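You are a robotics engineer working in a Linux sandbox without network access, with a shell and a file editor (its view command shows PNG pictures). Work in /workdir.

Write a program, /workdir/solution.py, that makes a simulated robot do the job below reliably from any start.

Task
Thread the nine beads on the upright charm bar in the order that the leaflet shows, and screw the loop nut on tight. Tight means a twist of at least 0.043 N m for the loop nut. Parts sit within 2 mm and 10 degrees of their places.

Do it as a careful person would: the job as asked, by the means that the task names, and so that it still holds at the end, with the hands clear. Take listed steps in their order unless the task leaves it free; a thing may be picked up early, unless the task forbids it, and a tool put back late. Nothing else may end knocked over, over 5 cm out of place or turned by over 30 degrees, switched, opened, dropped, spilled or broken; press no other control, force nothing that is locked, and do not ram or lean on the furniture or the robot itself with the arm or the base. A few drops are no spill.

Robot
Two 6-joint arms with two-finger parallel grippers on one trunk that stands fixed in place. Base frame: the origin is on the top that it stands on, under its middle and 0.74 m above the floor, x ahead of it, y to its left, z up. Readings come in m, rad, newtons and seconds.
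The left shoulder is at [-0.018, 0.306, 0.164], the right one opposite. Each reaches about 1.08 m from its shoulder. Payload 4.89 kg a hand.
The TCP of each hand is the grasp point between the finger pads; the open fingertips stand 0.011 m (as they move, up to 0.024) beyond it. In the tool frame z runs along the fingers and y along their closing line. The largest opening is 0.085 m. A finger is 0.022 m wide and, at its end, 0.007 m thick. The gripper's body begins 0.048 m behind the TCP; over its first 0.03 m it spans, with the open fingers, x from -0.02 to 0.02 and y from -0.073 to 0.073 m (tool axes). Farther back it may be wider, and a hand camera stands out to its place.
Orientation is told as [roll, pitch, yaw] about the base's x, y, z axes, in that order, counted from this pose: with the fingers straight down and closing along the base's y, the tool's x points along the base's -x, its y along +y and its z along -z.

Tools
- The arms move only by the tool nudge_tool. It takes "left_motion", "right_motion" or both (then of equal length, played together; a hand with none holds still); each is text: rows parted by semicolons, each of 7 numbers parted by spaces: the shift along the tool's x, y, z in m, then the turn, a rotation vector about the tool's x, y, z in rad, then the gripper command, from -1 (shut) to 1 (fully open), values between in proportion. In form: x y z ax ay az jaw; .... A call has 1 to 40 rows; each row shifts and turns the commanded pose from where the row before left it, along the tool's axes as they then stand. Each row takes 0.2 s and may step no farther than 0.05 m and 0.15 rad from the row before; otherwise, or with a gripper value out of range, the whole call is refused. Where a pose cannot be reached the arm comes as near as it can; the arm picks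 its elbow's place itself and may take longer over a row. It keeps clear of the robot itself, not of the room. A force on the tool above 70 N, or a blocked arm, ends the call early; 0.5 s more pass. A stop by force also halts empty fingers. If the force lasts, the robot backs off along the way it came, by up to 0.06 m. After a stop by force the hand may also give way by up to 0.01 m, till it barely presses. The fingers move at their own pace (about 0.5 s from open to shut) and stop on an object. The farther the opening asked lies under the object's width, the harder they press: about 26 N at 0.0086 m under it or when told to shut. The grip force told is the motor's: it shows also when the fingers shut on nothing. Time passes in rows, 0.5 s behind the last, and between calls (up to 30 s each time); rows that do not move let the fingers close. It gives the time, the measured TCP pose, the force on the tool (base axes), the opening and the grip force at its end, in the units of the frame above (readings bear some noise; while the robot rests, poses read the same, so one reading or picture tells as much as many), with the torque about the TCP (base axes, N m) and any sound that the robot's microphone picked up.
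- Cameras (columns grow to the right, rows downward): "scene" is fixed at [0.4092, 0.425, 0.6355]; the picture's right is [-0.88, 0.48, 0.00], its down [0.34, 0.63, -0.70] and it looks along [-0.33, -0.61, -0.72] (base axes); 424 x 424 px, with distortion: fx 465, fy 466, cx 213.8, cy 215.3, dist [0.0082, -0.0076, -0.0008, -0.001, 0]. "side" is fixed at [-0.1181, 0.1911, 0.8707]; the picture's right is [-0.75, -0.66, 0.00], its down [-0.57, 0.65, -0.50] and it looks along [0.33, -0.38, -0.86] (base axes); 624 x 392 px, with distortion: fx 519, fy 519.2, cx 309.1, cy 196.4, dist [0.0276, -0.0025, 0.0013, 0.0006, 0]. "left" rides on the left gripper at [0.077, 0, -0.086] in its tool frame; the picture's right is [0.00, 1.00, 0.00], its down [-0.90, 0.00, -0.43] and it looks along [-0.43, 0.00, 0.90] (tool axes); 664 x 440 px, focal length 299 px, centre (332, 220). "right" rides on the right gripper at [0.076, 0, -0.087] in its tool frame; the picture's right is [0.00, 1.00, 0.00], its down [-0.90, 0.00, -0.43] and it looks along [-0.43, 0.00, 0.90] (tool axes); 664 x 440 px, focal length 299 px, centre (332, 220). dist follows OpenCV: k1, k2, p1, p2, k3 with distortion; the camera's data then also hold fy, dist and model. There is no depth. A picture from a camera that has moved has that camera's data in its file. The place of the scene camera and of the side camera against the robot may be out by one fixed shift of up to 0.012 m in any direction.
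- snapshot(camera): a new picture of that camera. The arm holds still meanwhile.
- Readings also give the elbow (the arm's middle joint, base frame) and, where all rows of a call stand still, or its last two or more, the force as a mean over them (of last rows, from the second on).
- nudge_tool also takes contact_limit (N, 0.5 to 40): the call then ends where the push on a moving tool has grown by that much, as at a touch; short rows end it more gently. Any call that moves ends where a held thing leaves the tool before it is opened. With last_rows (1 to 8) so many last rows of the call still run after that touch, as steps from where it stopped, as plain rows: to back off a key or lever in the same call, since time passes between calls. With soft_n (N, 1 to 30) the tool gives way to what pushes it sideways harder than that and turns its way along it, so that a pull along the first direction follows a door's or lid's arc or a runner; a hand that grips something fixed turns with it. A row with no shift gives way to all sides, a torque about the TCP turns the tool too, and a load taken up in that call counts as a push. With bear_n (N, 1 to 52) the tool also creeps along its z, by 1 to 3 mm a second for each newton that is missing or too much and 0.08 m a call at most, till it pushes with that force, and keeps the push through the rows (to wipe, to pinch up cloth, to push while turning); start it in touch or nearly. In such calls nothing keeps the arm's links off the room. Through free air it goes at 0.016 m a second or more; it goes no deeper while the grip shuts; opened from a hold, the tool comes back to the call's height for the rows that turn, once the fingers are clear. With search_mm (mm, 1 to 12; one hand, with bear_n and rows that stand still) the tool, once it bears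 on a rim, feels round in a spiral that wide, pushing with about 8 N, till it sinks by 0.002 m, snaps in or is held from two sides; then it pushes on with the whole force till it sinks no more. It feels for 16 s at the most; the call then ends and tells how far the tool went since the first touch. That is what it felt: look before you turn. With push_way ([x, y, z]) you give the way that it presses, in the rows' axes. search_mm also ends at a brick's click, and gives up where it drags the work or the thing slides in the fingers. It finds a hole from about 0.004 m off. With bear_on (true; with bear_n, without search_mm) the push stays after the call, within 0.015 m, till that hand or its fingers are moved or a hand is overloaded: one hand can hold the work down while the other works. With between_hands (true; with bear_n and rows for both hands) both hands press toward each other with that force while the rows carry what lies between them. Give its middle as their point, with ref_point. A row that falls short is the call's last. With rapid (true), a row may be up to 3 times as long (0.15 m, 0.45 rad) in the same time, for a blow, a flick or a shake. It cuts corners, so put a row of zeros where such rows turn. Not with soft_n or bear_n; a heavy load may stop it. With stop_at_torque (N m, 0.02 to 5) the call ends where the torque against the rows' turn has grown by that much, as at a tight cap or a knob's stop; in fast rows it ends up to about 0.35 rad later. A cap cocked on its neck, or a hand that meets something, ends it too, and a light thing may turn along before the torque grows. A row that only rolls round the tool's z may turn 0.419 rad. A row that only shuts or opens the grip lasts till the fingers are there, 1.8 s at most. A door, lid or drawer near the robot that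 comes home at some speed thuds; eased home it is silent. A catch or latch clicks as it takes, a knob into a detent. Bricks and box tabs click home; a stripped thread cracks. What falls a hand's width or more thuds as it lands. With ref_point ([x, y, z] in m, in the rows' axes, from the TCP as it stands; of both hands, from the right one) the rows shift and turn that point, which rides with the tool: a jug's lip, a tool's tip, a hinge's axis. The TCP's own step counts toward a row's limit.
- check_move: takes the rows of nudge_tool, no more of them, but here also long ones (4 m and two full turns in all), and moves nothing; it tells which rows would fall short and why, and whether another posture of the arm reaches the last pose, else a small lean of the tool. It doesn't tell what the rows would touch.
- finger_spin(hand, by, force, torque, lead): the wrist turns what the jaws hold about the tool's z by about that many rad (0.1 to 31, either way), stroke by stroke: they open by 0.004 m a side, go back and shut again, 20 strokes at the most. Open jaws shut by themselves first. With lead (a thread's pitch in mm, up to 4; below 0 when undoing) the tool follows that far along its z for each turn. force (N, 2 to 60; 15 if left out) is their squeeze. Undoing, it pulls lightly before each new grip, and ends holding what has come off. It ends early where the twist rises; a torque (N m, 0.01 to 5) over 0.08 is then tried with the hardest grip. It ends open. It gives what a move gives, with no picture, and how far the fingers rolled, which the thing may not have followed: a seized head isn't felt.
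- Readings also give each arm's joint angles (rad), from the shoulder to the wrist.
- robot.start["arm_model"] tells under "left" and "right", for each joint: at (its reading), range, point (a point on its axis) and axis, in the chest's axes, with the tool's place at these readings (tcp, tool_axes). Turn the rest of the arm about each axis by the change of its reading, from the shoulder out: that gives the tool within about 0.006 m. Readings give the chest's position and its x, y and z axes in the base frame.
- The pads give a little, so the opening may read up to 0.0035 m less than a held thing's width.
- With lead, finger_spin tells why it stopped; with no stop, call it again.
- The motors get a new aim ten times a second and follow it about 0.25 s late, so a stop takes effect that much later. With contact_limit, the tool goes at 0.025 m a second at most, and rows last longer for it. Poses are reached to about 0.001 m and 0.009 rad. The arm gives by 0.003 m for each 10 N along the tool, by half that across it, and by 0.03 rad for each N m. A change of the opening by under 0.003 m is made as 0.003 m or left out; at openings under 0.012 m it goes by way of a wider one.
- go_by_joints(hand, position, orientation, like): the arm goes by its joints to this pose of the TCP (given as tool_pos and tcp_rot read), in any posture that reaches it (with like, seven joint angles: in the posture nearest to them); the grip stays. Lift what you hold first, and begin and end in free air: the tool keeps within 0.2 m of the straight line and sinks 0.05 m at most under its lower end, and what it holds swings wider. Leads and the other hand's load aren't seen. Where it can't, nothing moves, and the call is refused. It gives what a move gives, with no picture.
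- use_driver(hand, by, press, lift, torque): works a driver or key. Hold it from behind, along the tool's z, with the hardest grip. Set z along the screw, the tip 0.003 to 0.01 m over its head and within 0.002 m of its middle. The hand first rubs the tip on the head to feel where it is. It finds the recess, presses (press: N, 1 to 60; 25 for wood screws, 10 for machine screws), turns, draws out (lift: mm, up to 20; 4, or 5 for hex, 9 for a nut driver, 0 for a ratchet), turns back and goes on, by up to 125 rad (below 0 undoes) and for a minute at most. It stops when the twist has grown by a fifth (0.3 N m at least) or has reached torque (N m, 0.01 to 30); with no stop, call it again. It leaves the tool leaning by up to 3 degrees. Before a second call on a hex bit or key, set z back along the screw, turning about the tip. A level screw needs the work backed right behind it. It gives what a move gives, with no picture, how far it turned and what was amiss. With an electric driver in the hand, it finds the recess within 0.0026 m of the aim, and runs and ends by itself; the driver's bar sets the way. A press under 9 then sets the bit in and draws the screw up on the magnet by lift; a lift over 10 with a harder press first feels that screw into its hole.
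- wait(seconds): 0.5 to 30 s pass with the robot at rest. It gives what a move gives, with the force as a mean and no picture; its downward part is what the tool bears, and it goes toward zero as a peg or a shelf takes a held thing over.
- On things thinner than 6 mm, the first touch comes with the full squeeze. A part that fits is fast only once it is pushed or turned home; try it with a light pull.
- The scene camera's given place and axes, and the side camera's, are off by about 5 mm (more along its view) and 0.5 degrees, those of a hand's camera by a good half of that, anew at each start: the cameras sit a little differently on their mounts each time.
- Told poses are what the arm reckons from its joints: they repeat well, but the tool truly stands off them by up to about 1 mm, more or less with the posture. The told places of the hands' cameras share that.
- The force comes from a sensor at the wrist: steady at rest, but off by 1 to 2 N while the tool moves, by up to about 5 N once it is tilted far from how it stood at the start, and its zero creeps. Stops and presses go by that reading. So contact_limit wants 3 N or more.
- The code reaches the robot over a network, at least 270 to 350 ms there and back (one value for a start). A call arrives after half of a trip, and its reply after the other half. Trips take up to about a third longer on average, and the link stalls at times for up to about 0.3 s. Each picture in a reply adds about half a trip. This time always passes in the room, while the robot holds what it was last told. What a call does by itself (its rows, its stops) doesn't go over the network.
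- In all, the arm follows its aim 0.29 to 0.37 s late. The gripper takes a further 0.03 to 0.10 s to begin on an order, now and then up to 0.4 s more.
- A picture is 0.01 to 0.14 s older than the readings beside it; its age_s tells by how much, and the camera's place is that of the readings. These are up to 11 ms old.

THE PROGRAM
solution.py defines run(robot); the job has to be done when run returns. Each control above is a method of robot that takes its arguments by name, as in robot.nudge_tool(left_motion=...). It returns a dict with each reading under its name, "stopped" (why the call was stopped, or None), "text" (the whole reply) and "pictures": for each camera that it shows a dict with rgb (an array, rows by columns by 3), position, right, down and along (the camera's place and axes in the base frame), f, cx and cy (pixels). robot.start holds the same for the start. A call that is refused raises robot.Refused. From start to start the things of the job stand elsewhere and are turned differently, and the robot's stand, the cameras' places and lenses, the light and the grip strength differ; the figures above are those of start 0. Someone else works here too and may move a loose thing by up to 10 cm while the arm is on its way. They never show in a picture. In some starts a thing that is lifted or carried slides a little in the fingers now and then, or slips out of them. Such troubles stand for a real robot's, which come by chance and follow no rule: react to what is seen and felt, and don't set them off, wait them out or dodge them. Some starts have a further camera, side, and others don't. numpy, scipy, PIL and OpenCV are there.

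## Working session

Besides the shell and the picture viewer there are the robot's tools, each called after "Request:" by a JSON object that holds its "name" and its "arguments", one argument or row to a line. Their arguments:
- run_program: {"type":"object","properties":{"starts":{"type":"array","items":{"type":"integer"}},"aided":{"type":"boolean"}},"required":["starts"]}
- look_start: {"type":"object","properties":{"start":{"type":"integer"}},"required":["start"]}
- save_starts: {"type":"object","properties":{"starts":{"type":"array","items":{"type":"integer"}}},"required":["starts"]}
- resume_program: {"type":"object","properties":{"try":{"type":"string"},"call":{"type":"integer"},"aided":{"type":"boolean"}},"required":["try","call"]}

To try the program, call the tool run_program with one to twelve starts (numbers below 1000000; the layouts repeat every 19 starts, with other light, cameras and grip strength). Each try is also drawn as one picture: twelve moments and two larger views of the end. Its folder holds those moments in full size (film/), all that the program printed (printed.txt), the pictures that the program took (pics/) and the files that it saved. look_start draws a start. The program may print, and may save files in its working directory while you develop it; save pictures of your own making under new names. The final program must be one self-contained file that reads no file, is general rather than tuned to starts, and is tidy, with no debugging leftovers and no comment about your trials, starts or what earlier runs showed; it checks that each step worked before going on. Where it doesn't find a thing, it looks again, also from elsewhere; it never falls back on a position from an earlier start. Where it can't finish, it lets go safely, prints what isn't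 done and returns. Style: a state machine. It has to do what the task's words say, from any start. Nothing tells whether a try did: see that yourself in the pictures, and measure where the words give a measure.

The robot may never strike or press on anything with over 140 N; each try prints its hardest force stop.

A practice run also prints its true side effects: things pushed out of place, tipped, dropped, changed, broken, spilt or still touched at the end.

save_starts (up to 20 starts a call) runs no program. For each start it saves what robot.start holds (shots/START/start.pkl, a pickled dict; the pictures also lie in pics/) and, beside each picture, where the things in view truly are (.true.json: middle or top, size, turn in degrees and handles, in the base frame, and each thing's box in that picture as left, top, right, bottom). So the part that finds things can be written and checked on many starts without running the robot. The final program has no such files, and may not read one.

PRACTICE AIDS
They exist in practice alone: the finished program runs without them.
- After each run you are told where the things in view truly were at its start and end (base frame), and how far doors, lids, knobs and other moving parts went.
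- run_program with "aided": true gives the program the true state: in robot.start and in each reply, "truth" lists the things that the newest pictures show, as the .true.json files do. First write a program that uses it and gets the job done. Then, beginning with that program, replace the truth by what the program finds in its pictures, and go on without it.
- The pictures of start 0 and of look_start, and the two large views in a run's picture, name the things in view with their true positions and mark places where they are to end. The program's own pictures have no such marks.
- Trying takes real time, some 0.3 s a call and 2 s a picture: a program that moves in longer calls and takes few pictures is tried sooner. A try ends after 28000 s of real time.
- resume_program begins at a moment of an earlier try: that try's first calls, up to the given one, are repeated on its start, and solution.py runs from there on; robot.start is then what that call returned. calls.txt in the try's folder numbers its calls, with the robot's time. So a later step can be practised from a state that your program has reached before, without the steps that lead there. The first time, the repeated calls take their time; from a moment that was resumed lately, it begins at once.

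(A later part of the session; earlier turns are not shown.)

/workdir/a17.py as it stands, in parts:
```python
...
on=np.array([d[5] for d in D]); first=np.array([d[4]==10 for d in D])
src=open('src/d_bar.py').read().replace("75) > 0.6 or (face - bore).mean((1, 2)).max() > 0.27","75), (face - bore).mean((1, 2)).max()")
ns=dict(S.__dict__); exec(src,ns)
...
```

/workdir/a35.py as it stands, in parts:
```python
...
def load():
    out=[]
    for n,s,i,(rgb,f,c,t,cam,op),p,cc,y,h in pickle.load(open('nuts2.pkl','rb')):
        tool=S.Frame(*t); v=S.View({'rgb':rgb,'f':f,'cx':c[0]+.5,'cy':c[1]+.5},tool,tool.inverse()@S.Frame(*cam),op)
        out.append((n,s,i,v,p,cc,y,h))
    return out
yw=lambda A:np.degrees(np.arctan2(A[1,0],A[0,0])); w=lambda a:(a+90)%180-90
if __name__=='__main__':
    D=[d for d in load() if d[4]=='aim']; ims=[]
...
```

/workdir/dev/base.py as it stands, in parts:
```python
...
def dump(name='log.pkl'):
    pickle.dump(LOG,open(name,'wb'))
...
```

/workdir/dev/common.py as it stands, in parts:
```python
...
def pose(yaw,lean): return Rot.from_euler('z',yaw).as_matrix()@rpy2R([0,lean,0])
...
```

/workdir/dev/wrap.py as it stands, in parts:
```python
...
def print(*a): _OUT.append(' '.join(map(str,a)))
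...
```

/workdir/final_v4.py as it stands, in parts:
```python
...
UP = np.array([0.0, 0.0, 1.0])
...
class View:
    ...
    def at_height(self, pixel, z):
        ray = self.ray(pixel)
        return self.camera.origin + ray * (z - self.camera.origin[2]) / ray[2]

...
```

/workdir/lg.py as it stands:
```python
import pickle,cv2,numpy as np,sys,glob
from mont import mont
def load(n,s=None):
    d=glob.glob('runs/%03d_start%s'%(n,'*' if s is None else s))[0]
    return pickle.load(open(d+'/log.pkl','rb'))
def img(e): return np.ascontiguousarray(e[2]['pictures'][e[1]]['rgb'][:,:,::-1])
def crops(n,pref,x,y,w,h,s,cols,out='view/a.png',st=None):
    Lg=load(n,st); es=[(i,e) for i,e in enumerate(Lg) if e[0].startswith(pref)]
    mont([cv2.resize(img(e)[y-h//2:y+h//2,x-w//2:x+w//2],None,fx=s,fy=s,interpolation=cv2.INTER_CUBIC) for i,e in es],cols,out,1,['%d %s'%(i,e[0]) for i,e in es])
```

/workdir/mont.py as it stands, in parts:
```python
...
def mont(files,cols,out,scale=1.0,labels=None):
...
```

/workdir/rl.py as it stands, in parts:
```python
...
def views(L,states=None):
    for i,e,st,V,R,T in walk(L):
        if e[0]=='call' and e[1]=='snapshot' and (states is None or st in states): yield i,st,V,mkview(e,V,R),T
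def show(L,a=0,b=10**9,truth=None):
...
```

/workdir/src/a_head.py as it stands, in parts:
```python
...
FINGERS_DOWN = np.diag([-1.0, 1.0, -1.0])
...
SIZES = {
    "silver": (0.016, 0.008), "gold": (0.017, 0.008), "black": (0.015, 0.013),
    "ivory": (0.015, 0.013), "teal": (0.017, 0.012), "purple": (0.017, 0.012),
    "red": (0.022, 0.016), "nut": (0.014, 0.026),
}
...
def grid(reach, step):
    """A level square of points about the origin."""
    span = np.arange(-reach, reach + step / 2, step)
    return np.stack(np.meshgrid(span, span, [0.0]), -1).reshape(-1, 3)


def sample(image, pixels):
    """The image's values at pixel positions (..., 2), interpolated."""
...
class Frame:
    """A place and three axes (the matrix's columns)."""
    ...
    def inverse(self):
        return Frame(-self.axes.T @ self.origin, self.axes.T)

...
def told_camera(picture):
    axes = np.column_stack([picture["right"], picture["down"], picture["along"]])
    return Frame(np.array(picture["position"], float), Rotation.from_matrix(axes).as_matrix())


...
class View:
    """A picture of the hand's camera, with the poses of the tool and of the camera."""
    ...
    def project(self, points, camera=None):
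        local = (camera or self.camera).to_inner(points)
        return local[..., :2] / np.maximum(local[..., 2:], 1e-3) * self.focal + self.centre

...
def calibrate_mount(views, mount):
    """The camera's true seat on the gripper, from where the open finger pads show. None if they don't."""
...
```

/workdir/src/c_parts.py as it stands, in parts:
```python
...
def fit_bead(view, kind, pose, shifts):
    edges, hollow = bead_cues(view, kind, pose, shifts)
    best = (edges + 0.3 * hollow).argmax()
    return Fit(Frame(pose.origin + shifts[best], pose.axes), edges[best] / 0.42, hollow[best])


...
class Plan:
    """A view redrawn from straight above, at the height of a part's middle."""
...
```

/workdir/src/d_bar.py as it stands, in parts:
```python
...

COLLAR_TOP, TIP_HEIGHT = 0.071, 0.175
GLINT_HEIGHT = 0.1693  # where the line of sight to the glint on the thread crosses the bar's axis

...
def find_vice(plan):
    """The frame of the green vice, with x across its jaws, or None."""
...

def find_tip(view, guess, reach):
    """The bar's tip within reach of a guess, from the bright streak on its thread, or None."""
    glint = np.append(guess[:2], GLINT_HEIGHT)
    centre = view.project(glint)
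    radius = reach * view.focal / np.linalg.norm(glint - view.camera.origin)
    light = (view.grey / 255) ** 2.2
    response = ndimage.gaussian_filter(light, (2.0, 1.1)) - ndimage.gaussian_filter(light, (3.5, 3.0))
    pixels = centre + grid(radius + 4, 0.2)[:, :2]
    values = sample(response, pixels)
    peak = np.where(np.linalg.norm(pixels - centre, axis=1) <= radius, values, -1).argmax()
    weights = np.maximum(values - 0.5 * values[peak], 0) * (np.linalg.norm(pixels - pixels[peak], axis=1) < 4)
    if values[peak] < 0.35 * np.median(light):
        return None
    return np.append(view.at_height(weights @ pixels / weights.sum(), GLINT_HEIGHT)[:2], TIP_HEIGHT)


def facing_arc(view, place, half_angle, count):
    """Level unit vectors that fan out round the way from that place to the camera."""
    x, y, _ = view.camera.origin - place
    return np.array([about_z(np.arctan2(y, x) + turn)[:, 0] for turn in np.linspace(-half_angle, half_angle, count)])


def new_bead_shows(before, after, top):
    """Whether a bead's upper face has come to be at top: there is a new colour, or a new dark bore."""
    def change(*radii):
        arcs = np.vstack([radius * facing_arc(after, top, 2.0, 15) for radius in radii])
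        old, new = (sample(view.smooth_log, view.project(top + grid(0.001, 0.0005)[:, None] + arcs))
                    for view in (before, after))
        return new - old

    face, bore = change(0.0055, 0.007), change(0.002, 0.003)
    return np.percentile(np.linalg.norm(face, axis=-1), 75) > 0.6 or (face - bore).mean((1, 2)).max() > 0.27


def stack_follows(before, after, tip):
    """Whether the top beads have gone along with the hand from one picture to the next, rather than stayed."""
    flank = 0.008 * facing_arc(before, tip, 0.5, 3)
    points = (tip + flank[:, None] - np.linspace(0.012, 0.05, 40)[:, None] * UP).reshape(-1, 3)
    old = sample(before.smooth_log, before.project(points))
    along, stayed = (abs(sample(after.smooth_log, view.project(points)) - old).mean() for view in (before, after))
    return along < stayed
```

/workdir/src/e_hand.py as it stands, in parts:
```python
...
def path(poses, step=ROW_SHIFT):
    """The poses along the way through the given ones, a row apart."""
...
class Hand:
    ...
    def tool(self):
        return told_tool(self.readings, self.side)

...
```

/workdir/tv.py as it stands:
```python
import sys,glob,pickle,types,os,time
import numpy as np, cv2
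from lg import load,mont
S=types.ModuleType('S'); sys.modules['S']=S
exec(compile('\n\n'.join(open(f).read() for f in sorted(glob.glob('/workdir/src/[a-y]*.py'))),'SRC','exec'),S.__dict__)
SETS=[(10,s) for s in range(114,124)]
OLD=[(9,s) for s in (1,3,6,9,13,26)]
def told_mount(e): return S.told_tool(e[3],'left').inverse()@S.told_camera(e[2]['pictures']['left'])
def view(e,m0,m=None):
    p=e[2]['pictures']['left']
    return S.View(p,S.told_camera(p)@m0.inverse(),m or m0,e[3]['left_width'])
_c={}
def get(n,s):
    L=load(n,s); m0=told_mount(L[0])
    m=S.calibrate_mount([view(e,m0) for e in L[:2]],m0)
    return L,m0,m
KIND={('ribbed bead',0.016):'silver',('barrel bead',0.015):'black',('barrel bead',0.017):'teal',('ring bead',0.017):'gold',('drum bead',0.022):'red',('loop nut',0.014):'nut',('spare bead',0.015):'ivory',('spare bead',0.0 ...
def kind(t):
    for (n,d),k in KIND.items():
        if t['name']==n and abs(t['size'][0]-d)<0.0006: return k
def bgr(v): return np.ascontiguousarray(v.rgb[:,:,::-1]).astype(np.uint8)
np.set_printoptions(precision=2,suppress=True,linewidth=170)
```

```bash
cd /workdir; cat > bl.py <<'P'
from rl import *
R=[r for r in pickle.load(open('bar.pkl','rb')) if r]
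def V(d):
    rgb,f,c,o,ax=d['pk']; v=S.View.__new__(S.View); v.rgb=rgb.astype(np.float32); v.grey=v.rgb.mean(2); v.focal=f; v.centre=c; v.camera=S.Frame(o,ax); return v
P
cat > b2.py <<'P'
from bl import *
print(len(R),sum(map(len,R)))
for r in R:
    t0=[d for d in r if d['st']=='find_bar'][-1]['tip']; prev=t0; out=[];mx=0
    for d in r:
        if d['st']=='find_bar': continue
        t=S.find_tip(V(d),t0,0.008)
        if d['st']=='check_bead':
            out.append('None' if t is None else '%+.1f/%+.1f'%tuple((t-t0)[:2]*1e3))
    print(r[0]['n'],r[0]['s'],'t0 %.1f'%(t0[1]*1e3),' '.join(out[:10]))
P
python3 b2.py
```

```text
46 855
11 190 t0 -142.7 +0.4/-2.5 +0.6/-3.0 +0.4/-2.8 +0.1/-2.9 -0.5/-3.1 +0.2/-2.9 -0.0/-3.5 +0.3/-3.4
11 200 t0 -92.9 -0.7/-1.3 -0.8/-2.5 -0.2/-2.7 +0.3/-2.7 +0.5/-2.7 +0.5/-2.8 +0.8/-2.9 +0.7/-2.8 +0.8/-2.7
12 190 t0 -142.9 +0.4/-1.7 +0.8/-2.9 -0.3/-2.6 +0.6/-3.1 +0.2/-2.6 -0.7/-2.8 -1.1/-3.2 -0.5/-3.0 +0.3/-2.8
12 192 t0 -142.7 +0.3/-0.4 +1.2/-1.3 +0.9/-3.1 +0.4/-2.6 +0.4/-3.0 +0.8/-3.2 +0.8/-3.1 +0.8/-3.0 +1.7/-2.7
12 194 t0 -93.4 +0.3/-0.5 +0.6/-0.5
12 195 t0 -43.4 -0.1/-0.4 -0.6/-2.4 -0.9/-2.7 +0.6/-2.9 +0.0/-2.5 +0.2/-2.6 +0.4/-2.8 +0.0/-2.5 +1.3/-2.6
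12 198 t0 -93.0 -0.5/-2.5 +0.6/-3.0 +0.5/-2.8 +0.9/-3.2 +0.5/-3.0 +0.6/-3.0 +1.0/-2.9 +0.2/-3.1 +1.0/-2.7
12 202 t0 -42.8 -0.4/-0.1 -0.1/-1.3 -0.7/-2.5 -0.5/-2.9 -1.0/-2.8 -0.2/-2.8 -0.4/-3.0 -0.6/-3.0 -0.4/-3.0
12 205 t0 -43.0 +0.4/-0.0 +0.7/-1.1 +0.5/-2.7 +0.9/-2.5 +0.6/-2.7 +0.6/-2.6 +0.8/-2.6 -0.6/-2.7 +0.0/-2.4
12 207 t0 -43.2 +0.7/-2.7 +0.1/-2.1 -0.7/-2.6 -0.2/-2.8 +0.5/-2.8 +0.7/-2.7 -0.1/-2.9 +0.1/-2.9 +0.3/-3.0
14 190 t0 -143.1 +0.3/-1.4 +1.0/-2.7 +0.5/-2.2 +0.8/-2.8 +0.9/-2.8 +0.7/-2.8 +0.8/-2.8 +1.3/-2.8 +1.1/-2.9
14 194 t0 -93.4 -0.1/-1.5 +0.7/-2.8 +0.5/-2.4 +0.6/-2.5 -0.3/-2.6 +0.7/-2.6 -0.0/-3.0 -0.1/-2.6 +0.6/-2.9
14 229 t0 -92.9 -0.5/-1.5 -0.9/-2.8 -0.8/-2.4 -0.5/-3.0 +0.5/-2.8 +0.7/-2.9 +0.1/-3.0 -0.5/-2.8 -0.1/-2.9
14 231 t0 -42.7 +0.3/-0.1 +1.2/-2.6 +1.0/-3.0 +0.7/-2.7 +1.2/-2.9 +1.1/-2.8 +1.1/-2.7 +1.0/-2.7 +0.6/-2.8
14 234 t0 -42.7 +0.3/-1.7 -0.5/-2.8 -0.7/-2.6 -0.6/-2.9 -0.5/-3.0 +0.4/-3.1 -0.5/-2.8 -0.5/-3.0 -0.1/-2.9
14 235 t0 -42.4 +0.0/-2.0 +1.1/-2.7 +0.9/-3.0 +0.7/-2.8 +0.9/-2.8 +0.7/-3.0 +0.7/-3.1 +0.9/-3.1 +0.9/-2.9
14 237 t0 -43.2 -0.5/-0.4 +0.2/-1.1 +0.1/-2.5 +0.2/-2.2 +0.4/-2.4 -0.0/-2.6 -0.7/-2.7 -1.0/-2.8 -1.3/-2.7
14 239 t0 -93.3 +0.8/-3.0 +0.2/-2.4 +0.9/-2.9 -0.0/-2.4 +0.5/-2.6 +0.6/-2.5 +0.9/-2.9 +0.3/-2.9 +0.5/-3.1
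14 241 t0 -143.2 -0.0/-0.4 +0.4/-2.7 +0.8/-2.5 +0.3/-2.3 +0.4/-2.6 +0.8/-2.6 +0.1/-2.8 +0.1/-2.8 +0.6/-2.7
14 242 t0 -42.9 +0.4/-0.2 -0.0/-2.6 +0.5/-2.9 +0.8/-2.7 +0.7/-2.9 +0.7/-2.7 +0.3/-3.2 -0.1/-2.9 +1.1/-3.1
14 244 t0 -43.1 +0.2/-1.6 +0.5/-2.5 +0.6/-2.6 -0.1/-2.5 +0.8/-2.7 +0.7/-2.7 +1.1/-3.0 +0.7/-3.0 +1.1/-3.0
14 246 t0 -42.8 -0.3/-0.4 -0.7/-2.2 -0.4/-2.8 -0.7/-2.3 +0.6/-3.0 +0.7/-2.9 +0.7/-3.1 +0.6/-3.0 +0.4/-2.9
15 300 t0 -42.7 -0.1/-0.8 -0.4/-2.9 +0.5/-2.6 +0.3/-2.9 -0.1/-2.8 -0.3/-2.8 -0.2/-2.7 +0.3/-2.9 +1.2/-3.0
15 301 t0 -42.7 +0.1/-0.3 +0.6/-2.8 +0.8/-2.8 +0.5/-2.6 +0.9/-3.0 +1.0/-2.7 +1.4/-2.8 +1.4/-2.4 +1.6/-2.7
15 302 t0 -42.8 +1.1/-1.4 +1.2/-2.6 -0.2/-2.6 -0.4/-2.9 -0.7/-2.7 +0.8/-2.9 +1.2/-3.0 +1.9/-2.4 +1.0/-2.4
15 303 t0 -43.6 -0.3/-1.0 +0.6/-2.4 -1.0/-2.6 -0.7/-2.5 +0.5/-2.2 +1.0/-2.8 +0.4/-2.6 +1.1/-2.8 +0.5/-2.6
15 304 t0 -142.9 +0.6/-0.9 +1.0/-2.7 +0.6/-2.7 +1.5/-2.4 +1.0/-2.7 +0.3/-2.8 -0.0/-3.0 -0.6/-2.8 -0.1/-3.1
15 305 t0 -93.3 +0.7/-2.7 +0.7/-2.8 +0.2/-2.5 +0.5/-2.6 +0.7/-2.8 +0.4/-2.7 -0.9/-2.8 -0.2/-2.5 -0.5/-2.7
17 310 t0 -43.1 
17 311 t0 -43.0 
17 312 t0 -93.2 
17 313 t0 -42.6 
19 399 t0 -143.1 +1.0/-1.5 -0.6/-2.8 -0.9/-2.8 -0.6/-2.6 +0.4/-2.4 -0.4/-2.8 -1.0/-3.0 +0.8/-3.1 +1.3/-2.7
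19 401 t0 -143.6 -0.0/-2.1 -0.9/-2.9 -0.6/-2.5 -1.2/-2.8 -0.6/-2.8 -0.1/-2.9 -0.2/-2.8 +0.3/-2.8 +0.6/-3.1
19 404 t0 -43.3 -0.0/-1.5 -0.2/-2.6 -0.7/-2.7 +0.2/-2.7 +0.6/-2.6 +0.3/-2.3 +0.4/-2.7 +0.7/-2.7 +1.0/-2.9
19 407 t0 -93.0 -0.1/-0.9 +0.0/-2.4 -0.9/-2.9 -0.8/-2.8 -0.4/-2.8 -0.3/-2.7 -1.0/-2.9 -0.8/-3.0 -0.5/-2.6
19 410 t0 -93.0 +0.2/-2.4 -0.2/-2.1 +0.6/-2.9 +0.6/-2.5 -0.6/-2.5 -0.4/-2.8 -0.1/-3.0 -0.9/-2.6 -0.1/-2.9
19 413 t0 -42.9 -0.4/-0.4 -0.6/-2.2 +0.1/-2.6 -0.5/-2.8 -0.5/-3.0 -0.8/-2.8 -0.7/-2.9 -0.7/-2.9 -0.8/-2.5
20 320 t0 -42.8 +0.4/-0.9 +0.7/-2.0 +0.5/-2.9 +1.0/-2.8 +0.6/-2.8 +0.2/-2.9 +0.6/-2.8 +0.6/-2.7 +1.0/-2.9 +0.7/-2.8
20 321 t0 -43.1 -0.1/-0.5 -0.2/-0.7 -0.2/-2.5 -0.0/-2.6 -0.1/-2.6 +0.8/-2.7 +0.8/-2.8
20 324 t0 -92.8 +0.2/-0.2 +0.3/-0.2 +0.3/-0.6 -0.4/-2.6 -0.8/-2.5 -0.4/-2.5 -0.8/-2.7 -0.9/-2.9 -0.3/-3.0
20 326 t0 -42.8 -0.0/-0.1 +0.7/-1.0 +0.8/-2.8 +0.2/-2.7 +0.7/-2.9 +0.7/-2.8
25 542 t0 -93.5 +0.4/-2.3 +0.3/-2.7 +0.8/-2.6 +1.0/-2.7 +0.9/-2.7 +0.5/-2.5 +0.8/-2.7 +0.8/-2.9 +1.8/-2.1
25 544 t0 -42.6 +0.6/+6.2 +0.3/+0.1
25 545 t0 -142.9 +0.4/-0.3 +0.6/-2.2 +0.8/-3.0 +0.5/-2.8 +0.6/-2.5 +0.6/-2.5 +0.5/-2.9 +1.0/-2.6 +2.0/-2.2
25 551 t0 -143.4 +0.2/-2.2 +0.5/-2.4 +1.0/-2.6 +1.2/-2.6 +0.8/-2.7 +0.9/-2.8 +1.1/-3.0 +1.2/-2.5 +1.1/-2.9
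```

```bash
cd /workdir; cat > pl.py <<'P'
"""views from the pictures of a run without a log"""
import json,glob,cv2,numpy as np
from tv import S,mont,bgr
np.set_printoptions(precision=4,suppress=True,linewidth=170)
def pics(d):
    out=[]
    for f in sorted(glob.glob('runs/%s/pics/*_left.json'%d)):
        p=json.load(open(f)); p['rgb']=cv2.imread(f[:-4]+'png')[:,:,::-1]; p['id']=int(f.split('/')[-1][:3]); out.append(p)
    return out
NOM=S.Frame(np.array([0.077,0,-0.086]),np.column_stack([[0,1,0],[-np.cos(0.4451),0,-np.sin(0.4451)],[-np.sin(0.4451),0,np.cos(0.4451)]]))
def allviews(d):
    P=pics(d)
    c0=S.told_camera(P[0]); 
    # the tool starts with fingers straight down: the camera's seat follows from the axes, its place is taken as nominal
    told=S.Frame(NOM.origin,S.FINGERS_DOWN.T@c0.axes)
    mk=lambda p,m,w=0.085:S.View(p,S.told_camera(p)@told.inverse(),m,w)
    m=S.calibrate_mount([mk(p,told) for p in P[1:4]],told)
    if m is None: m=told; print('no mount')
    return [(p['id'],mk(p,m)) for p in P[1:]]
def barviews(d):
    return [(i,v) for i,v in allviews(d) if abs(v.tool.origin[2]-0.225)<0.006 and v.tool.axes[2,2]<-0.999]
P
cat > b3.py <<'P'
from pl import *
for s in (551,542,545):
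    B=barviews('024_start%d'%s); t0=S.find_tip(B[1][1],B[1][1].tool.origin,0.006)
    print(s,t0)
    for i,v in B:
        t=S.find_tip(v,t0,0.011)
        print('  %d:'%i,'tool %+.1f/%+.1f'%tuple((v.tool.origin-t0)[:2]*1e3),'None' if t is None else 'tip %+.1f/%+.1f'%tuple((t-t0)[:2]*1e3),end=';')
    print()
P
python3 b3.py
```

```text
551 [ 0.2609 -0.1429  0.175 ]
  18: tool +1.9/+3.3 tip -0.3/-0.1;  20: tool -0.5/+0.3 tip -0.0/+0.0;  37: tool -0.7/+0.9 tip -0.2/+0.3;  46: tool -0.8/+1.0 tip +0.4/-2.8;  65: tool -1.0/-0.5 tip +0.8/-2.8;  74: tool +0.2/-3.6 tip -0.1/-2.4;  92: tool +0.5/-2.6 tip -0.2/-2.3;  101: tool -1.0/-2.1 tip +0.1/-2.8;  118: tool -0.7/-2.4 tip +0.1/-2.6;  126: tool -0.4/-3.3 tip -0.1/-2.7;  141: tool +0.7/-2.8 tip +0.2/-3.0;  149: tool -0.4/-2.1 tip +0.1/-2.6;  164: tool +0.9/-3.0 tip +0.0/-2.7;  172: tool +0.4/-2.8 tip +0.6/-3.0;  191: tool -0.7/-2.8 tip +0.5/-3.0;  198: tool +0.4/-3.7 tip +0.8/-2.9;  247: tool +1.5/-2.6 tip +0.6/-2.9;  283: tool +0.4/-1.9 tip +2.0/-2.2;  310: tool +1.2/-0.8 tip +2.4/-1.8;  336: tool +3.6/-3.0 tip +0.3/-2.5;  343: tool +0.1/-2.6 tip +0.6/-2.3;  369: tool -0.2/-2.9 tip +0.2/-2.1;  376: tool -0.1/-1.7 tip +0.7/-2.7;  392: tool -0.7/-2.6 tip +0.7/-2.9;
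542 [ 0.3103 -0.0936  0.175 ]
  18: tool -0.5/+1.1 tip -0.2/-0.1;  21: tool +0.2/+0.3 tip +0.0/-0.0;  46: tool +0.4/+0.3 tip -0.3/-0.1;  55: tool +0.6/+0.2 tip -0.1/-2.1;  72: tool -0.5/+0.0 tip -0.3/-2.1;  81: tool -0.1/-1.5 tip +0.4/-3.2;  96: tool -0.8/-2.1 tip +0.2/-3.0;  105: tool +0.7/-3.0 tip +0.1/-2.8;  120: tool +0.0/-2.6 tip +0.3/-2.7;  128: tool +0.8/-2.4 tip +0.0/-2.7;  143: tool +1.8/-0.9 tip +0.1/-2.9;  151: tool -0.1/-2.5 tip -0.1/-2.9;  167: tool +0.4/-2.0 tip -0.4/-2.8;  178: tool -0.2/-2.3 tip -0.1/-3.2;  192: tool +0.0/-3.1 tip +0.2/-3.2;  217: tool -0.8/-3.8 tip +0.7/-2.8;  227: tool +0.3/-2.8 tip +0.6/-3.1;  243: tool +0.5/-2.9 tip +0.6/-3.1;  251: tool +0.4/-2.3 tip +0.4/-2.9;  265: tool +0.4/-3.3 tip +0.4/-3.1;  272: tool +1.2/-3.1 tip +0.8/-3.0;  287: tool +0.7/-2.0 tip +1.1/-3.1;
545 [ 0.3117 -0.1424  0.175 ]
  18: tool -0.8/+3.8 tip -0.2/+0.0;  20: tool -0.2/+0.6 tip +0.0/+0.0;  37: tool -0.9/-1.0 tip -0.4/+0.0;  46: tool -0.6/+0.4 tip -0.2/-0.7;  63: tool -0.4/+0.4 tip -0.1/-0.3;  72: tool -0.2/-0.1 tip +0.1/-1.8;  88: tool -0.7/+0.6 tip -0.1/-2.0;  97: tool +0.3/-1.6 tip +0.5/-2.9;  113: tool -0.9/-1.3 tip +0.4/-2.9;  121: tool -0.1/-2.7 tip +0.5/-3.1;  136: tool -2.0/-3.5 tip +0.2/-2.9;  144: tool -0.5/-2.6 tip +0.5/-2.8;  160: tool -0.6/-1.9 tip +0.3/-2.5;  168: tool -0.2/-2.3 tip +0.3/-2.6;  184: tool -0.5/-2.6 tip +0.3/-2.9;  194: tool -0.5/-2.6 tip +0.3/-2.9;  211: tool +1.0/-3.0 tip +0.3/-3.0;  219: tool +0.2/-2.6 tip +1.7/-2.0;  245: tool -1.0/-2.9 tip +1.7/-2.2;  269: tool +0.7/-2.3 tip +1.9/-1.9;  278: tool +1.8/-1.4 tip +1.0/-2.8;  293: tool +3.1/-2.4 tip +0.6/-2.8;
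```

```bash
cd /workdir; cat > b4.py <<'P'
from pl import *
ims=[];labs=[]
for s,ids in ((551,(191,198,247,283,310,336,343)),(542,(167,178,192,217,227,243,251)),(545,(194,211,219,245,269,278,293))):
    B=dict(barviews('024_start%d'%s)); k=sorted(B); t0=S.find_tip(B[k[1]],B[k[1]].tool.origin,0.006)
    for i in ids:
        v=B[i]; t=S.find_tip(v,t0,0.011); c=v.project(v.tool.origin+[0,0,-0.022]).astype(int)
        im=cv2.resize(bgr(v)[c[1]-75:c[1]+30,c[0]-28:c[0]+28],None,fx=4,fy=4,interpolation=cv2.INTER_CUBIC)
        p=(v.project(np.append(t[:2],S.GLINT_HEIGHT))-(c-[28,75])+0.5)*4
        cv2.circle(im,tuple(p.astype(int).tolist()),2,(0,0,255),-1)
        ims.append(im); labs.append('%d/%d'%(s,i))
mont(ims,7,'view/b4.png',1,labs)
P
python3 b4.py
```

```text
(no output)
```

View /workdir/view/b4.png

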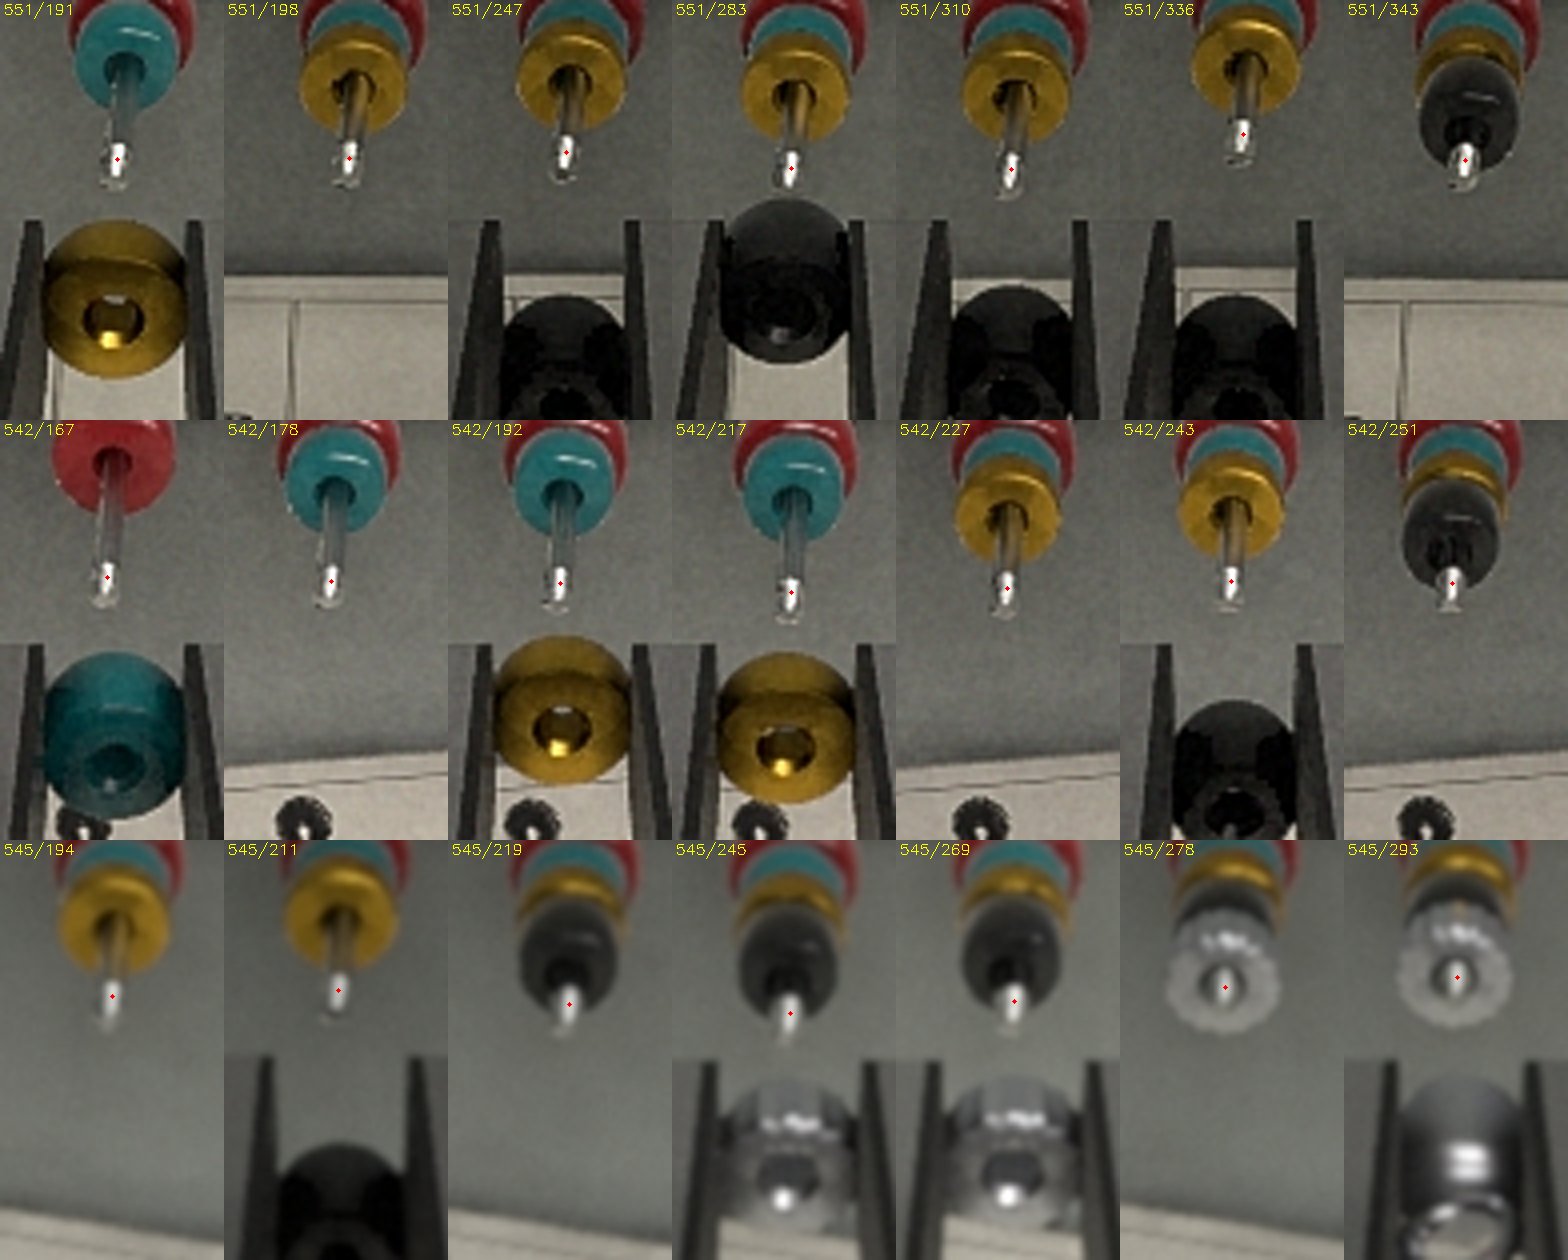

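```bash
cd /workdir; cat > b5.py <<'P'
from bl import *
rows=[]
for r in R:
    t0=[d for d in r if d['st']=='find_bar'][-1]['tip']
    for d in r:
        if d['st']!='check_bead': continue
        v=V(d); v.clear_mask=np.ones(v.grey.shape,np.float32); t=S.find_tip(v,t0,0.008); k=d['todo'][0]
        f=S.fit_bead(v,k,S.Frame(np.append(t[:2],d['top']+S.SIZES[k][1]/2),np.eye(3)),S.grid(0.007,0.0003))
        vy=d['vice'][1]
        rows.append((10-len(d['todo']),d['top']+S.SIZES[k][1],*(f.pose.origin-t)[:2]*1e3,*(t-t0)[:2]*1e3,*(t0-vy)[:2]*1e3,f.score,f.hollow,d['s']))
A=np.array(rows)
for k in range(9):
    a=A[A[:,0]==k]
    print(k,a[0,1].round(3),len(a),'dx',np.percentile(a[:,2],[5,50,95]).round(1),'dy',np.percentile(a[:,3],[5,50,95]).round(1),'tipdy',np.median(a[:,5]).round(1),'score',np.percentile(a[:,8],[0,50]).round(2),'hollow',np.percentile(a[:,9],[0,50]).round(2))
a=A[A[:,0]==0]; print(a[np.argsort(a[:,5])][:,[2,3,4,5,6,7,8,9,10]].round(1))
P
python3 b5.py
```

```text
0 0.079 45 dx [-1.2 -0.1  1.3] dy [1.1 2.3 6. ] tipdy -0.9 score [1.45 1.71] hollow [-0.01  0.32]
1 0.092 42 dx [-1.9 -1.   0.5] dy [1.7 4.5 7.1] tipdy -2.5 score [1.38 1.61] hollow [0.15 0.41]
2 0.1 40 dx [-2.2 -0.7  0.8] dy [2.6 3.2 5.3] tipdy -2.7 score [1.5  1.71] hollow [0.02 0.37]
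3 0.112 42 dx [-2.2 -1.2 -0.1] dy [2.  2.6 3.5] tipdy -2.7 score [1.23 1.44] hollow [0.11 0.48]
4 0.128 40 dx [-1.9 -1.  -0.1] dy [1.1 1.7 2.6] tipdy -2.8 score [1.15 1.58] hollow [0.38 0.53]
5 0.14 38 dx [-1.3 -1.  -0.4] dy [0.5 0.8 1.1] tipdy -2.8 score [1.49 1.69] hollow [0.3  0.49]
6 0.148 40 dx [-1.2 -0.4  0.2] dy [-0.4 -0.1  0.5] tipdy -2.9 score [1.41 1.58] hollow [0.16 0.45]
7 0.161 37 dx [-1.6 -0.4 -0.1] dy [-0.7 -0.1  0.3] tipdy -2.8 score [1.44 1.71] hollow [0.3  0.51]
8 0.169 37 dx [-4.4 -4.  -0.1] dy [-1.  -0.4  0.2] tipdy -2.8 score [1.19 1.39] hollow [-0.03  0.17]
[[ -0.7   3.5   0.8  -3.   -1.3  -2.8   1.6   0.4 239. ]
 [ -1.    3.5   0.7  -2.7  -0.   -2.2   1.7   0.4 305. ]
 [ -0.1   4.1   0.7  -2.7  -1.5  -3.    1.8   0.2 207. ]
 [ -0.1   3.5  -0.5  -2.5   0.2  -3.3   1.8   0.4 198. ]
 [ -0.4   2.9   0.4  -2.5   0.1  -2.5   2.    0.3 190. ]
 [  0.5   2.6   0.2  -2.4  -2.5  -2.2   1.7   0.2 410. ]
 [ -1.    2.9   0.4  -2.3   1.3  -1.9   1.8   0.4 542. ]
 [ -0.1   3.2   0.2  -2.2  -1.1  -3.6   1.9   0.7 551. ]
 [  0.2   3.5  -0.   -2.1   0.3  -3.7   1.7   0.2 401. ]
 [ -0.7   4.1   0.   -2.   -1.5  -3.1   1.7   0.5 235. ]
 [ -0.4   2.3   0.4  -1.7   0.4  -2.6   2.    0.3 190. ]
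 [ -1.    2.9   0.3  -1.7  -0.5  -3.5   1.6   0.3 234. ]
 [  0.5   1.7   0.2  -1.6  -3.1  -2.2   1.7   0.3 244. ]
 [ -0.4   1.7  -0.   -1.5  -2.   -2.3   1.7   0.3 404. ]
 [ -1.3   2.6   1.   -1.5   0.5  -2.4   1.7   0.4 399. ]
 [ -0.1   3.2  -0.1  -1.5  -0.9  -3.7   1.5   0.2 194. ]
 [  0.5   2.3  -0.5  -1.5   1.1  -3.4   1.7   0.3 229. ]
 [ -1.3   2.9   0.3  -1.4   0.5  -2.8   1.8   0.4 190. ]
 [ -1.    2.6   1.1  -1.4  -6.1  -2.3   1.6   0.2 302. ]
 [ -0.1   3.2  -0.7  -1.3   0.8  -2.7   1.6   0.5 200. ]
 [  0.2   2.    0.7  -1.   -2.1  -3.4   2.    0.3 326. ]
 [ -0.4   2.3  -0.3  -1.   -3.   -1.4   1.7   0.3 303. ]
 [  0.5   3.8   0.6  -0.9  -1.3  -3.    1.7   0.5 304. ]
 [ -0.1   1.4   0.4  -0.9  -1.7  -2.4   1.7   0.3 320. ]
 [ -0.4   1.7  -0.1  -0.9   0.7  -3.4   1.6   0.3 407. ]
 [ -0.7   1.1  -0.1  -0.8  -0.7  -2.5   1.8   0.4 300. ]
 [ -0.4   2.   -0.1  -0.5   0.9  -4.    1.8   0.4 321. ]
 [  2.6   6.8   0.6  -0.5  -1.4  -2.9   1.4   0.  194. ]
 [  0.8   6.8   0.3  -0.5  -1.4  -2.9   1.5  -0.  194. ]
 [ -0.1   1.4  -0.1  -0.4   0.1  -2.4   1.9   0.3 195. ]
 [ -0.1   1.4  -0.5  -0.4  -0.4  -2.5   1.8   0.5 237. ]
 [ -0.4   1.4  -0.4  -0.4   0.8  -3.3   1.9   0.4 413. ]
 [  0.8   2.3   0.3  -0.4  -0.6  -3.2   1.7   0.3 192. ]
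 [ -0.1   2.   -0.   -0.4   0.7  -4.    1.7   0.2 241. ]
 [ -0.4   1.1  -0.3  -0.4  -6.1  -3.2   1.6   0.4 246. ]
 [  0.5   1.4   0.1  -0.3  -1.6  -3.6   1.7   0.4 301. ]
 [ -0.7   1.1   0.4  -0.3   1.6  -3.9   1.6   0.4 545. ]
 [  0.8   1.7   0.4  -0.2  -0.   -1.9   1.8   0.4 242. ]
 [ -0.4   0.5   0.2  -0.2   1.3  -1.9   1.7   0.3 324. ]
 [  0.2   1.4  -0.4  -0.1  -1.   -3.3   1.9   0.2 202. ]
 [  1.4   6.5  -0.   -0.1  -2.1  -3.4   1.7   0.  326. ]
 [ -1.3   1.7   0.3  -0.1  -0.2  -2.8   1.8   0.6 231. ]
 [ -1.    1.7   0.4  -0.    0.4  -3.4   1.8   0.3 205. ]
 [  2.6   2.6   0.3   0.1  -0.5  -4.1   1.7   0.3 544. ]
 [ -1.   -1.3   0.6   6.2  -0.5  -4.1   1.6   0.3 544. ]]
```

```bash
cd /workdir; cat > b6.py <<'P'
from bl import *
from tv import S
Z0=0.03
def axis(foot,tip,z): return foot+(tip-foot)*(z-Z0)/(S.TIP_HEIGHT-Z0)
def cues(before,after,pa,pb,reach=0.001):
    def change(*radii):
        arcs=np.vstack([r*S.facing_arc(after,pb,2.0,15) for r in radii])
        old,new=(S.sample(v.smooth_log,v.project(p+S.grid(reach,0.0005)[:,None]+arcs)) for v,p in ((before,pa),(after,pb)))
        return new-old
    face,bore=change(0.0055,0.007),change(0.002,0.003)
    return np.percentile(np.linalg.norm(face,axis=-1),75),(face-bore).mean((1,2)).max()
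CASES=[]
for r in R:
    fb=[d for d in r if d['st']=='find_bar'][-1]; t0=fb['tip']; prev=(V(fb),t0)
    for d in r:
        if d['st']=='find_bar' or d['todo'][0]=='nut': continue
        v=V(d); t=S.find_tip(v,t0,0.008); k=d['todo'][0]; top=d['top']+S.SIZES[k][1]
        if not d['truth']: continue
        on=any(kk==k and abs(c[2]+S.SIZES[k][1]/2-top)<0.004 for kk,c,_ in d['on'])
        if d['s']==544 and d['i']>70: continue
        foot=np.array([t0[0],d['vice'][1][1],Z0])
        CASES.append((10-len(d['todo']),on,d['n'],d['s'],prev[0],v,axis(foot,prev[1],top),axis(foot,t,top),np.append(d['tip'][:2],top),k,d['st']))
        if on: prev=(v,t)
if __name__=='__main__':
  for name,f in (('old',lambda c:cues(c[4],c[5],c[8],c[8])),('new',lambda c:cues(c[4],c[5],c[6],c[7]))):
    print(name)
    for k in range(9):
        P=np.array([f(c) for c in CASES if c[0]==k and c[1]]); N=np.array([f(c) for c in CASES if c[0]==k and not c[1]])
        print(k,len(P),len(N),'pos colour',np.percentile(P[:,0],[0,10,50]).round(2),'bore',np.percentile(P[:,1],[0,10,50]).round(2),'| neg colour',np.percentile(N[:,0],[50,90,100]).round(2),'bore',np.percentile(N[:,1],[50,90,100]).round(2))
P
python3 b6.py
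```

```text
old
0 41 48 pos colour [0.36 0.41 0.5 ] bore [0.2 0.4 0.5] | neg colour [0.14 0.23 0.3 ] bore [0.02 0.11 0.19]
1 40 42 pos colour [1.21 1.4  1.59] bore [0.46 0.55 0.66] | neg colour [0.19 0.3  0.37] bore [0.02 0.09 0.16]
2 40 40 pos colour [1.16 1.23 1.36] bore [-0.04  0.03  0.19] | neg colour [0.18 0.26 0.3 ] bore [0.04 0.12 0.17]
3 40 42 pos colour [1.41 1.44 1.49] bore [0.34 0.41 0.61] | neg colour [0.18 0.24 0.31] bore [0.04 0.09 0.11]
4 39 40 pos colour [1.22 1.33 1.4 ] bore [0.45 0.49 0.6 ] | neg colour [0.14 0.21 0.31] bore [0.03 0.06 0.08]
5 38 39 pos colour [1.42 1.47 1.53] bore [0.51 0.59 0.65] | neg colour [0.16 0.22 0.31] bore [0.03 0.08 0.11]
6 38 41 pos colour [1.39 1.43 1.46] bore [0.24 0.3  0.43] | neg colour [0.14 0.24 0.31] bore [0.03 0.06 0.21]
7 36 39 pos colour [1.05 1.15 1.25] bore [0.51 0.55 0.67] | neg colour [0.15 0.26 0.36] bore [0.02 0.05 0.07]
8 36 37 pos colour [1.62 1.78 1.91] bore [0.52 0.6  0.71] | neg colour [0.16 0.21 0.29] bore [0.05 0.12 0.17]
new
0 41 48 pos colour [0.36 0.41 0.53] bore [0.29 0.42 0.51] | neg colour [0.13 0.2  0.3 ] bore [0.01 0.09 0.17]
1 40 42 pos colour [1.26 1.39 1.58] bore [0.48 0.56 0.67] | neg colour [0.16 0.28 0.32] bore [0.02 0.12 0.14]
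2 40 40 pos colour [1.26 1.3  1.5 ] bore [0.42 0.48 0.58] | neg colour [0.17 0.25 0.29] bore [0.04 0.11 0.17]
3 40 42 pos colour [1.42 1.44 1.49] bore [0.6  0.64 0.77] | neg colour [0.17 0.23 0.34] bore [0.04 0.07 0.13]
4 39 40 pos colour [1.25 1.34 1.38] bore [0.49 0.53 0.64] | neg colour [0.14 0.25 0.35] bore [0.03 0.05 0.09]
5 38 39 pos colour [1.39 1.45 1.54] bore [0.52 0.59 0.65] | neg colour [0.15 0.23 0.3 ] bore [0.03 0.07 0.17]
6 38 41 pos colour [1.43 1.43 1.46] bore [0.31 0.35 0.44] | neg colour [0.13 0.22 0.29] bore [0.01 0.05 0.1 ]
7 36 39 pos colour [1.07 1.16 1.26] bore [0.5  0.56 0.68] | neg colour [0.15 0.24 0.36] bore [0.02 0.06 0.07]
8 36 37 pos colour [1.63 1.79 1.95] bore [0.53 0.6  0.66] | neg colour [0.13 0.21 0.25] bore [0.03 0.09 0.15]
```

```bash
cd /workdir; cat > mk_first.py <<'P'
from pl import *
import pickle,os
from multiprocessing import Pool
def one(d):
    A=allviews(d); B=[(i,v) for i,v in A if abs(v.tool.origin[2]-0.225)<0.006 and v.tool.axes[2,2]<-0.999]
    vice=next(filter(None,(S.find_vice(S.Plan(v,*S.BENCH)) for _,v in A[:3])))
    t0=S.find_tip(B[1][1],B[1][1].tool.origin,0.006)
    c=B[1][1].project(np.append(t0[:2],0.12)).astype(int)-80
    pk=lambda v:(v.rgb[c[1]:c[1]+160,c[0]:c[0]+160].astype(np.uint8),v.focal,v.centre-c,v.camera.origin,v.camera.axes)
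    return dict(d=d,vice=(vice.origin,vice.axes),t0=t0,views=[dict(id=i,pk=pk(v)) for i,v in B],log=open('runs/%s/printed.txt'%d).read())
D=[os.path.basename(d) for n in (21,22,23,24) for d in sorted(glob.glob('runs/%03d_start*'%n))]
with Pool(2) as p: R=p.map(one,D)
pickle.dump(R,open('first.pkl','wb'))
for r in R:
    if "go over" in r['log'].split('bead is on')[0] or 'slid' in r['log'].split('bead is on')[0]: print(r['d'])
P
time python3 mk_first.py
cat > b7.py <<'P'
from b6 import *
for r in pickle.load(open('first.pkl','rb')):
    t0=r['t0']; foot=np.array([t0[0],r['vice'][0][1],Z0]); vs=[V(d) for d in r['views'][:4]]
    for j,on in ((0,False),(2,False),(3,True)):
        t=S.find_tip(vs[j],t0,0.008)
        CASES.append((0,on,r['d'][:3],r['d'][-3:],vs[1],vs[j],axis(foot,t0,0.079),axis(foot,t,0.079),np.append(t0[:2],0.079),'silver',j))
def resid(c,rad=0.007,reach=0.0015):
    before,after,pa,pb=c[4:8]
    disc=S.grid(rad,0.0007); disc=disc[np.linalg.norm(disc,axis=1)<=rad]
    old=S.sample(before.smooth_log,before.project(pa+disc))
    new=S.sample(after.smooth_log,after.project(pb+S.grid(reach,0.0003)[:,None]+disc))
    d=new-old; d=d-d.mean((1,2),keepdims=True)
    return np.sqrt((d**2).mean((1,2))).min()
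if __name__=='__main__':
  P=[c for c in CASES if c[0]==0 and c[1]]; N=[c for c in CASES if c[0]==0 and not c[1]]
  print(len(P),len(N))
  fs={'colour':lambda c:cues(*c[4:8])[0],'bore':lambda c:cues(*c[4:8])[1],'sum':lambda c:sum(cues(*c[4:8]))}
  for rad in (0.005,0.007,0.009): fs['resid%g'%rad]=lambda c,rad=rad:resid(c,rad)
  for n,f in fs.items(): print(n,'pos',np.percentile([f(c) for c in P],[0,2,10,50]).round(3),'neg',np.percentile([f(c) for c in N],[50,90,98,100]).round(3))
P
python3 b7.py
```

```text
024_start544
81 128
colour pos [0.262 0.355 0.388 0.527] neg [0.13  0.222 0.34  0.467]
bore pos [0.295 0.335 0.416 0.507] neg [0.034 0.113 0.158 0.255]
sum pos [0.744 0.797 0.865 1.058] neg [0.173 0.289 0.442 0.563]
resid0.005 pos [0.086 0.105 0.135 0.178] neg [0.065 0.1   0.127 0.152]
resid0.007 pos [0.123 0.138 0.165 0.202] neg [0.07  0.102 0.13  0.166]
resid0.009 pos [0.156 0.163 0.178 0.217] neg [0.085 0.115 0.128 0.154]
real	1m4.270s
user	1m10.805s
sys	0m18.204s
```

```bash
cd /workdir; python3 - <<'P'
p='src/d_bar.py'; s=open(p).read()
s=s.replace('''COLLAR_TOP, TIP_HEIGHT = 0.071, 0.175
''','''FOOT_HEIGHT, COLLAR_TOP, TIP_HEIGHT = 0.03, 0.071, 0.175
TIP_PLAY = (0.003, 0.012, 0.0)  # the bar rocks in the vice, mostly along its jaws
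''')
a=s.index('def find_tip'); b=s.index('def facing_arc')
s=s[:a]+'''def find_tip(view, places):
    """The bar's tip, over one of these places, from the bright streak on its thread. None if it doesn't show."""
    light = (view.grey / 255) ** 2.2
    response = ndimage.gaussian_filter(light, (2.0, 1.1)) - ndimage.gaussian_filter(light, (3.5, 3.0))
    pixels = view.project(places * [1, 1, 0] + GLINT_HEIGHT * UP)
    values = sample(response, pixels)
    if values.max() < 0.35 * np.median(light):
        return None
    around = grid(4, 0.2)[:, :2]
    streak = pixels[values.argmax()] + around[np.linalg.norm(around, axis=1) < 4]
    weights = np.maximum(sample(response, streak) - 0.5 * values.max(), 0)
    return np.append(view.at_height(np.average(streak, 0, weights), GLINT_HEIGHT)[:2], TIP_HEIGHT)


'''+s[b:]
a=s.index('def new_bead_shows'); b=s.index('def stack_follows')
s=s[:a]+'''def new_bead_shows(views, tops):
    """Whether a bead has come, by its new colour and its dark bore, to the given top of the stack in a second view."""
    def change(*radii):
        arcs = np.vstack([radius * facing_arc(views[1], tops[1], 2.0, 15) for radius in radii])
        old, new = (sample(view.smooth_log, view.project(top + grid(0.001, 0.0005)[:, None] + arcs))
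                    for view, top in zip(views, tops))
        return new - old

    face, bore = change(0.0055, 0.007), change(0.002, 0.003)
    return np.percentile(np.linalg.norm(face, axis=-1), 75) + (face - bore).mean((1, 2)).max() > 0.6


'''+s[b:]
open(p,'w').write(s)
P
cat > b8.py <<'P'
from bl import *
import importlib.util,types
O=types.ModuleType('O'); sys.modules['O']=O; exec(compile(open('final_v4.py').read(),'O','exec'),O.__dict__)
def new(v,t): return S.find_tip(v,t+S.grid(1,0.02)*S.TIP_PLAY)
seqs=[('%d/%d'%(r[0]['n'],r[0]['s']),[d for d in r if d['st']=='find_bar'][-1]['tip'],[d for d in r if d['st']!='find_bar']) for r in R]
seqs+=[(r['d'],r['t0'],r['views'][2:]) for r in pickle.load(open('first.pkl','rb'))]
n=0;D=[];ims=[];labs=[]
for name,t0,ds in seqs:
    a=b=t0
    for j,d in enumerate(ds):
        v=V(d); ta=O.find_tip(v,a,0.004); tb=new(v,b); n+=1
        if ta is None or tb is None or np.linalg.norm(ta-tb)>0.0004:
            print(name,j,d.get('st'),None if ta is None else ((ta-t0)[:2]*1e3).round(1),None if tb is None else ((tb-t0)[:2]*1e3).round(1))
        if ta is not None: a=ta
        if tb is not None: b=tb
print(n)
P
python3 b8.py | tail -60
```

```text
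12/207 19 aim None None
25/544 1 check_bead None [0.6 6.2]
25/544 2 aim None [0.2 6.5]
25/544 3 aim None [0.6 6.2]
25/544 4 aim None [0.4 6.3]
25/544 5 aim None [0.1 6.1]
25/544 6 aim None [-0.2  6.5]
25/544 7 aim None [0.3 6. ]
25/544 8 aim None [0.2 6.3]
25/544 9 aim None [0.5 6.4]
25/544 10 aim None [0.1 6.4]
024_start544 1 None None [-0.2  5.7]
024_start544 2 None None [-0.4  5.6]
024_start544 3 None None [0.1 5.5]
024_start544 4 None None [-0.2  5.5]
024_start544 5 None None [-0.2  5.5]
1520
```

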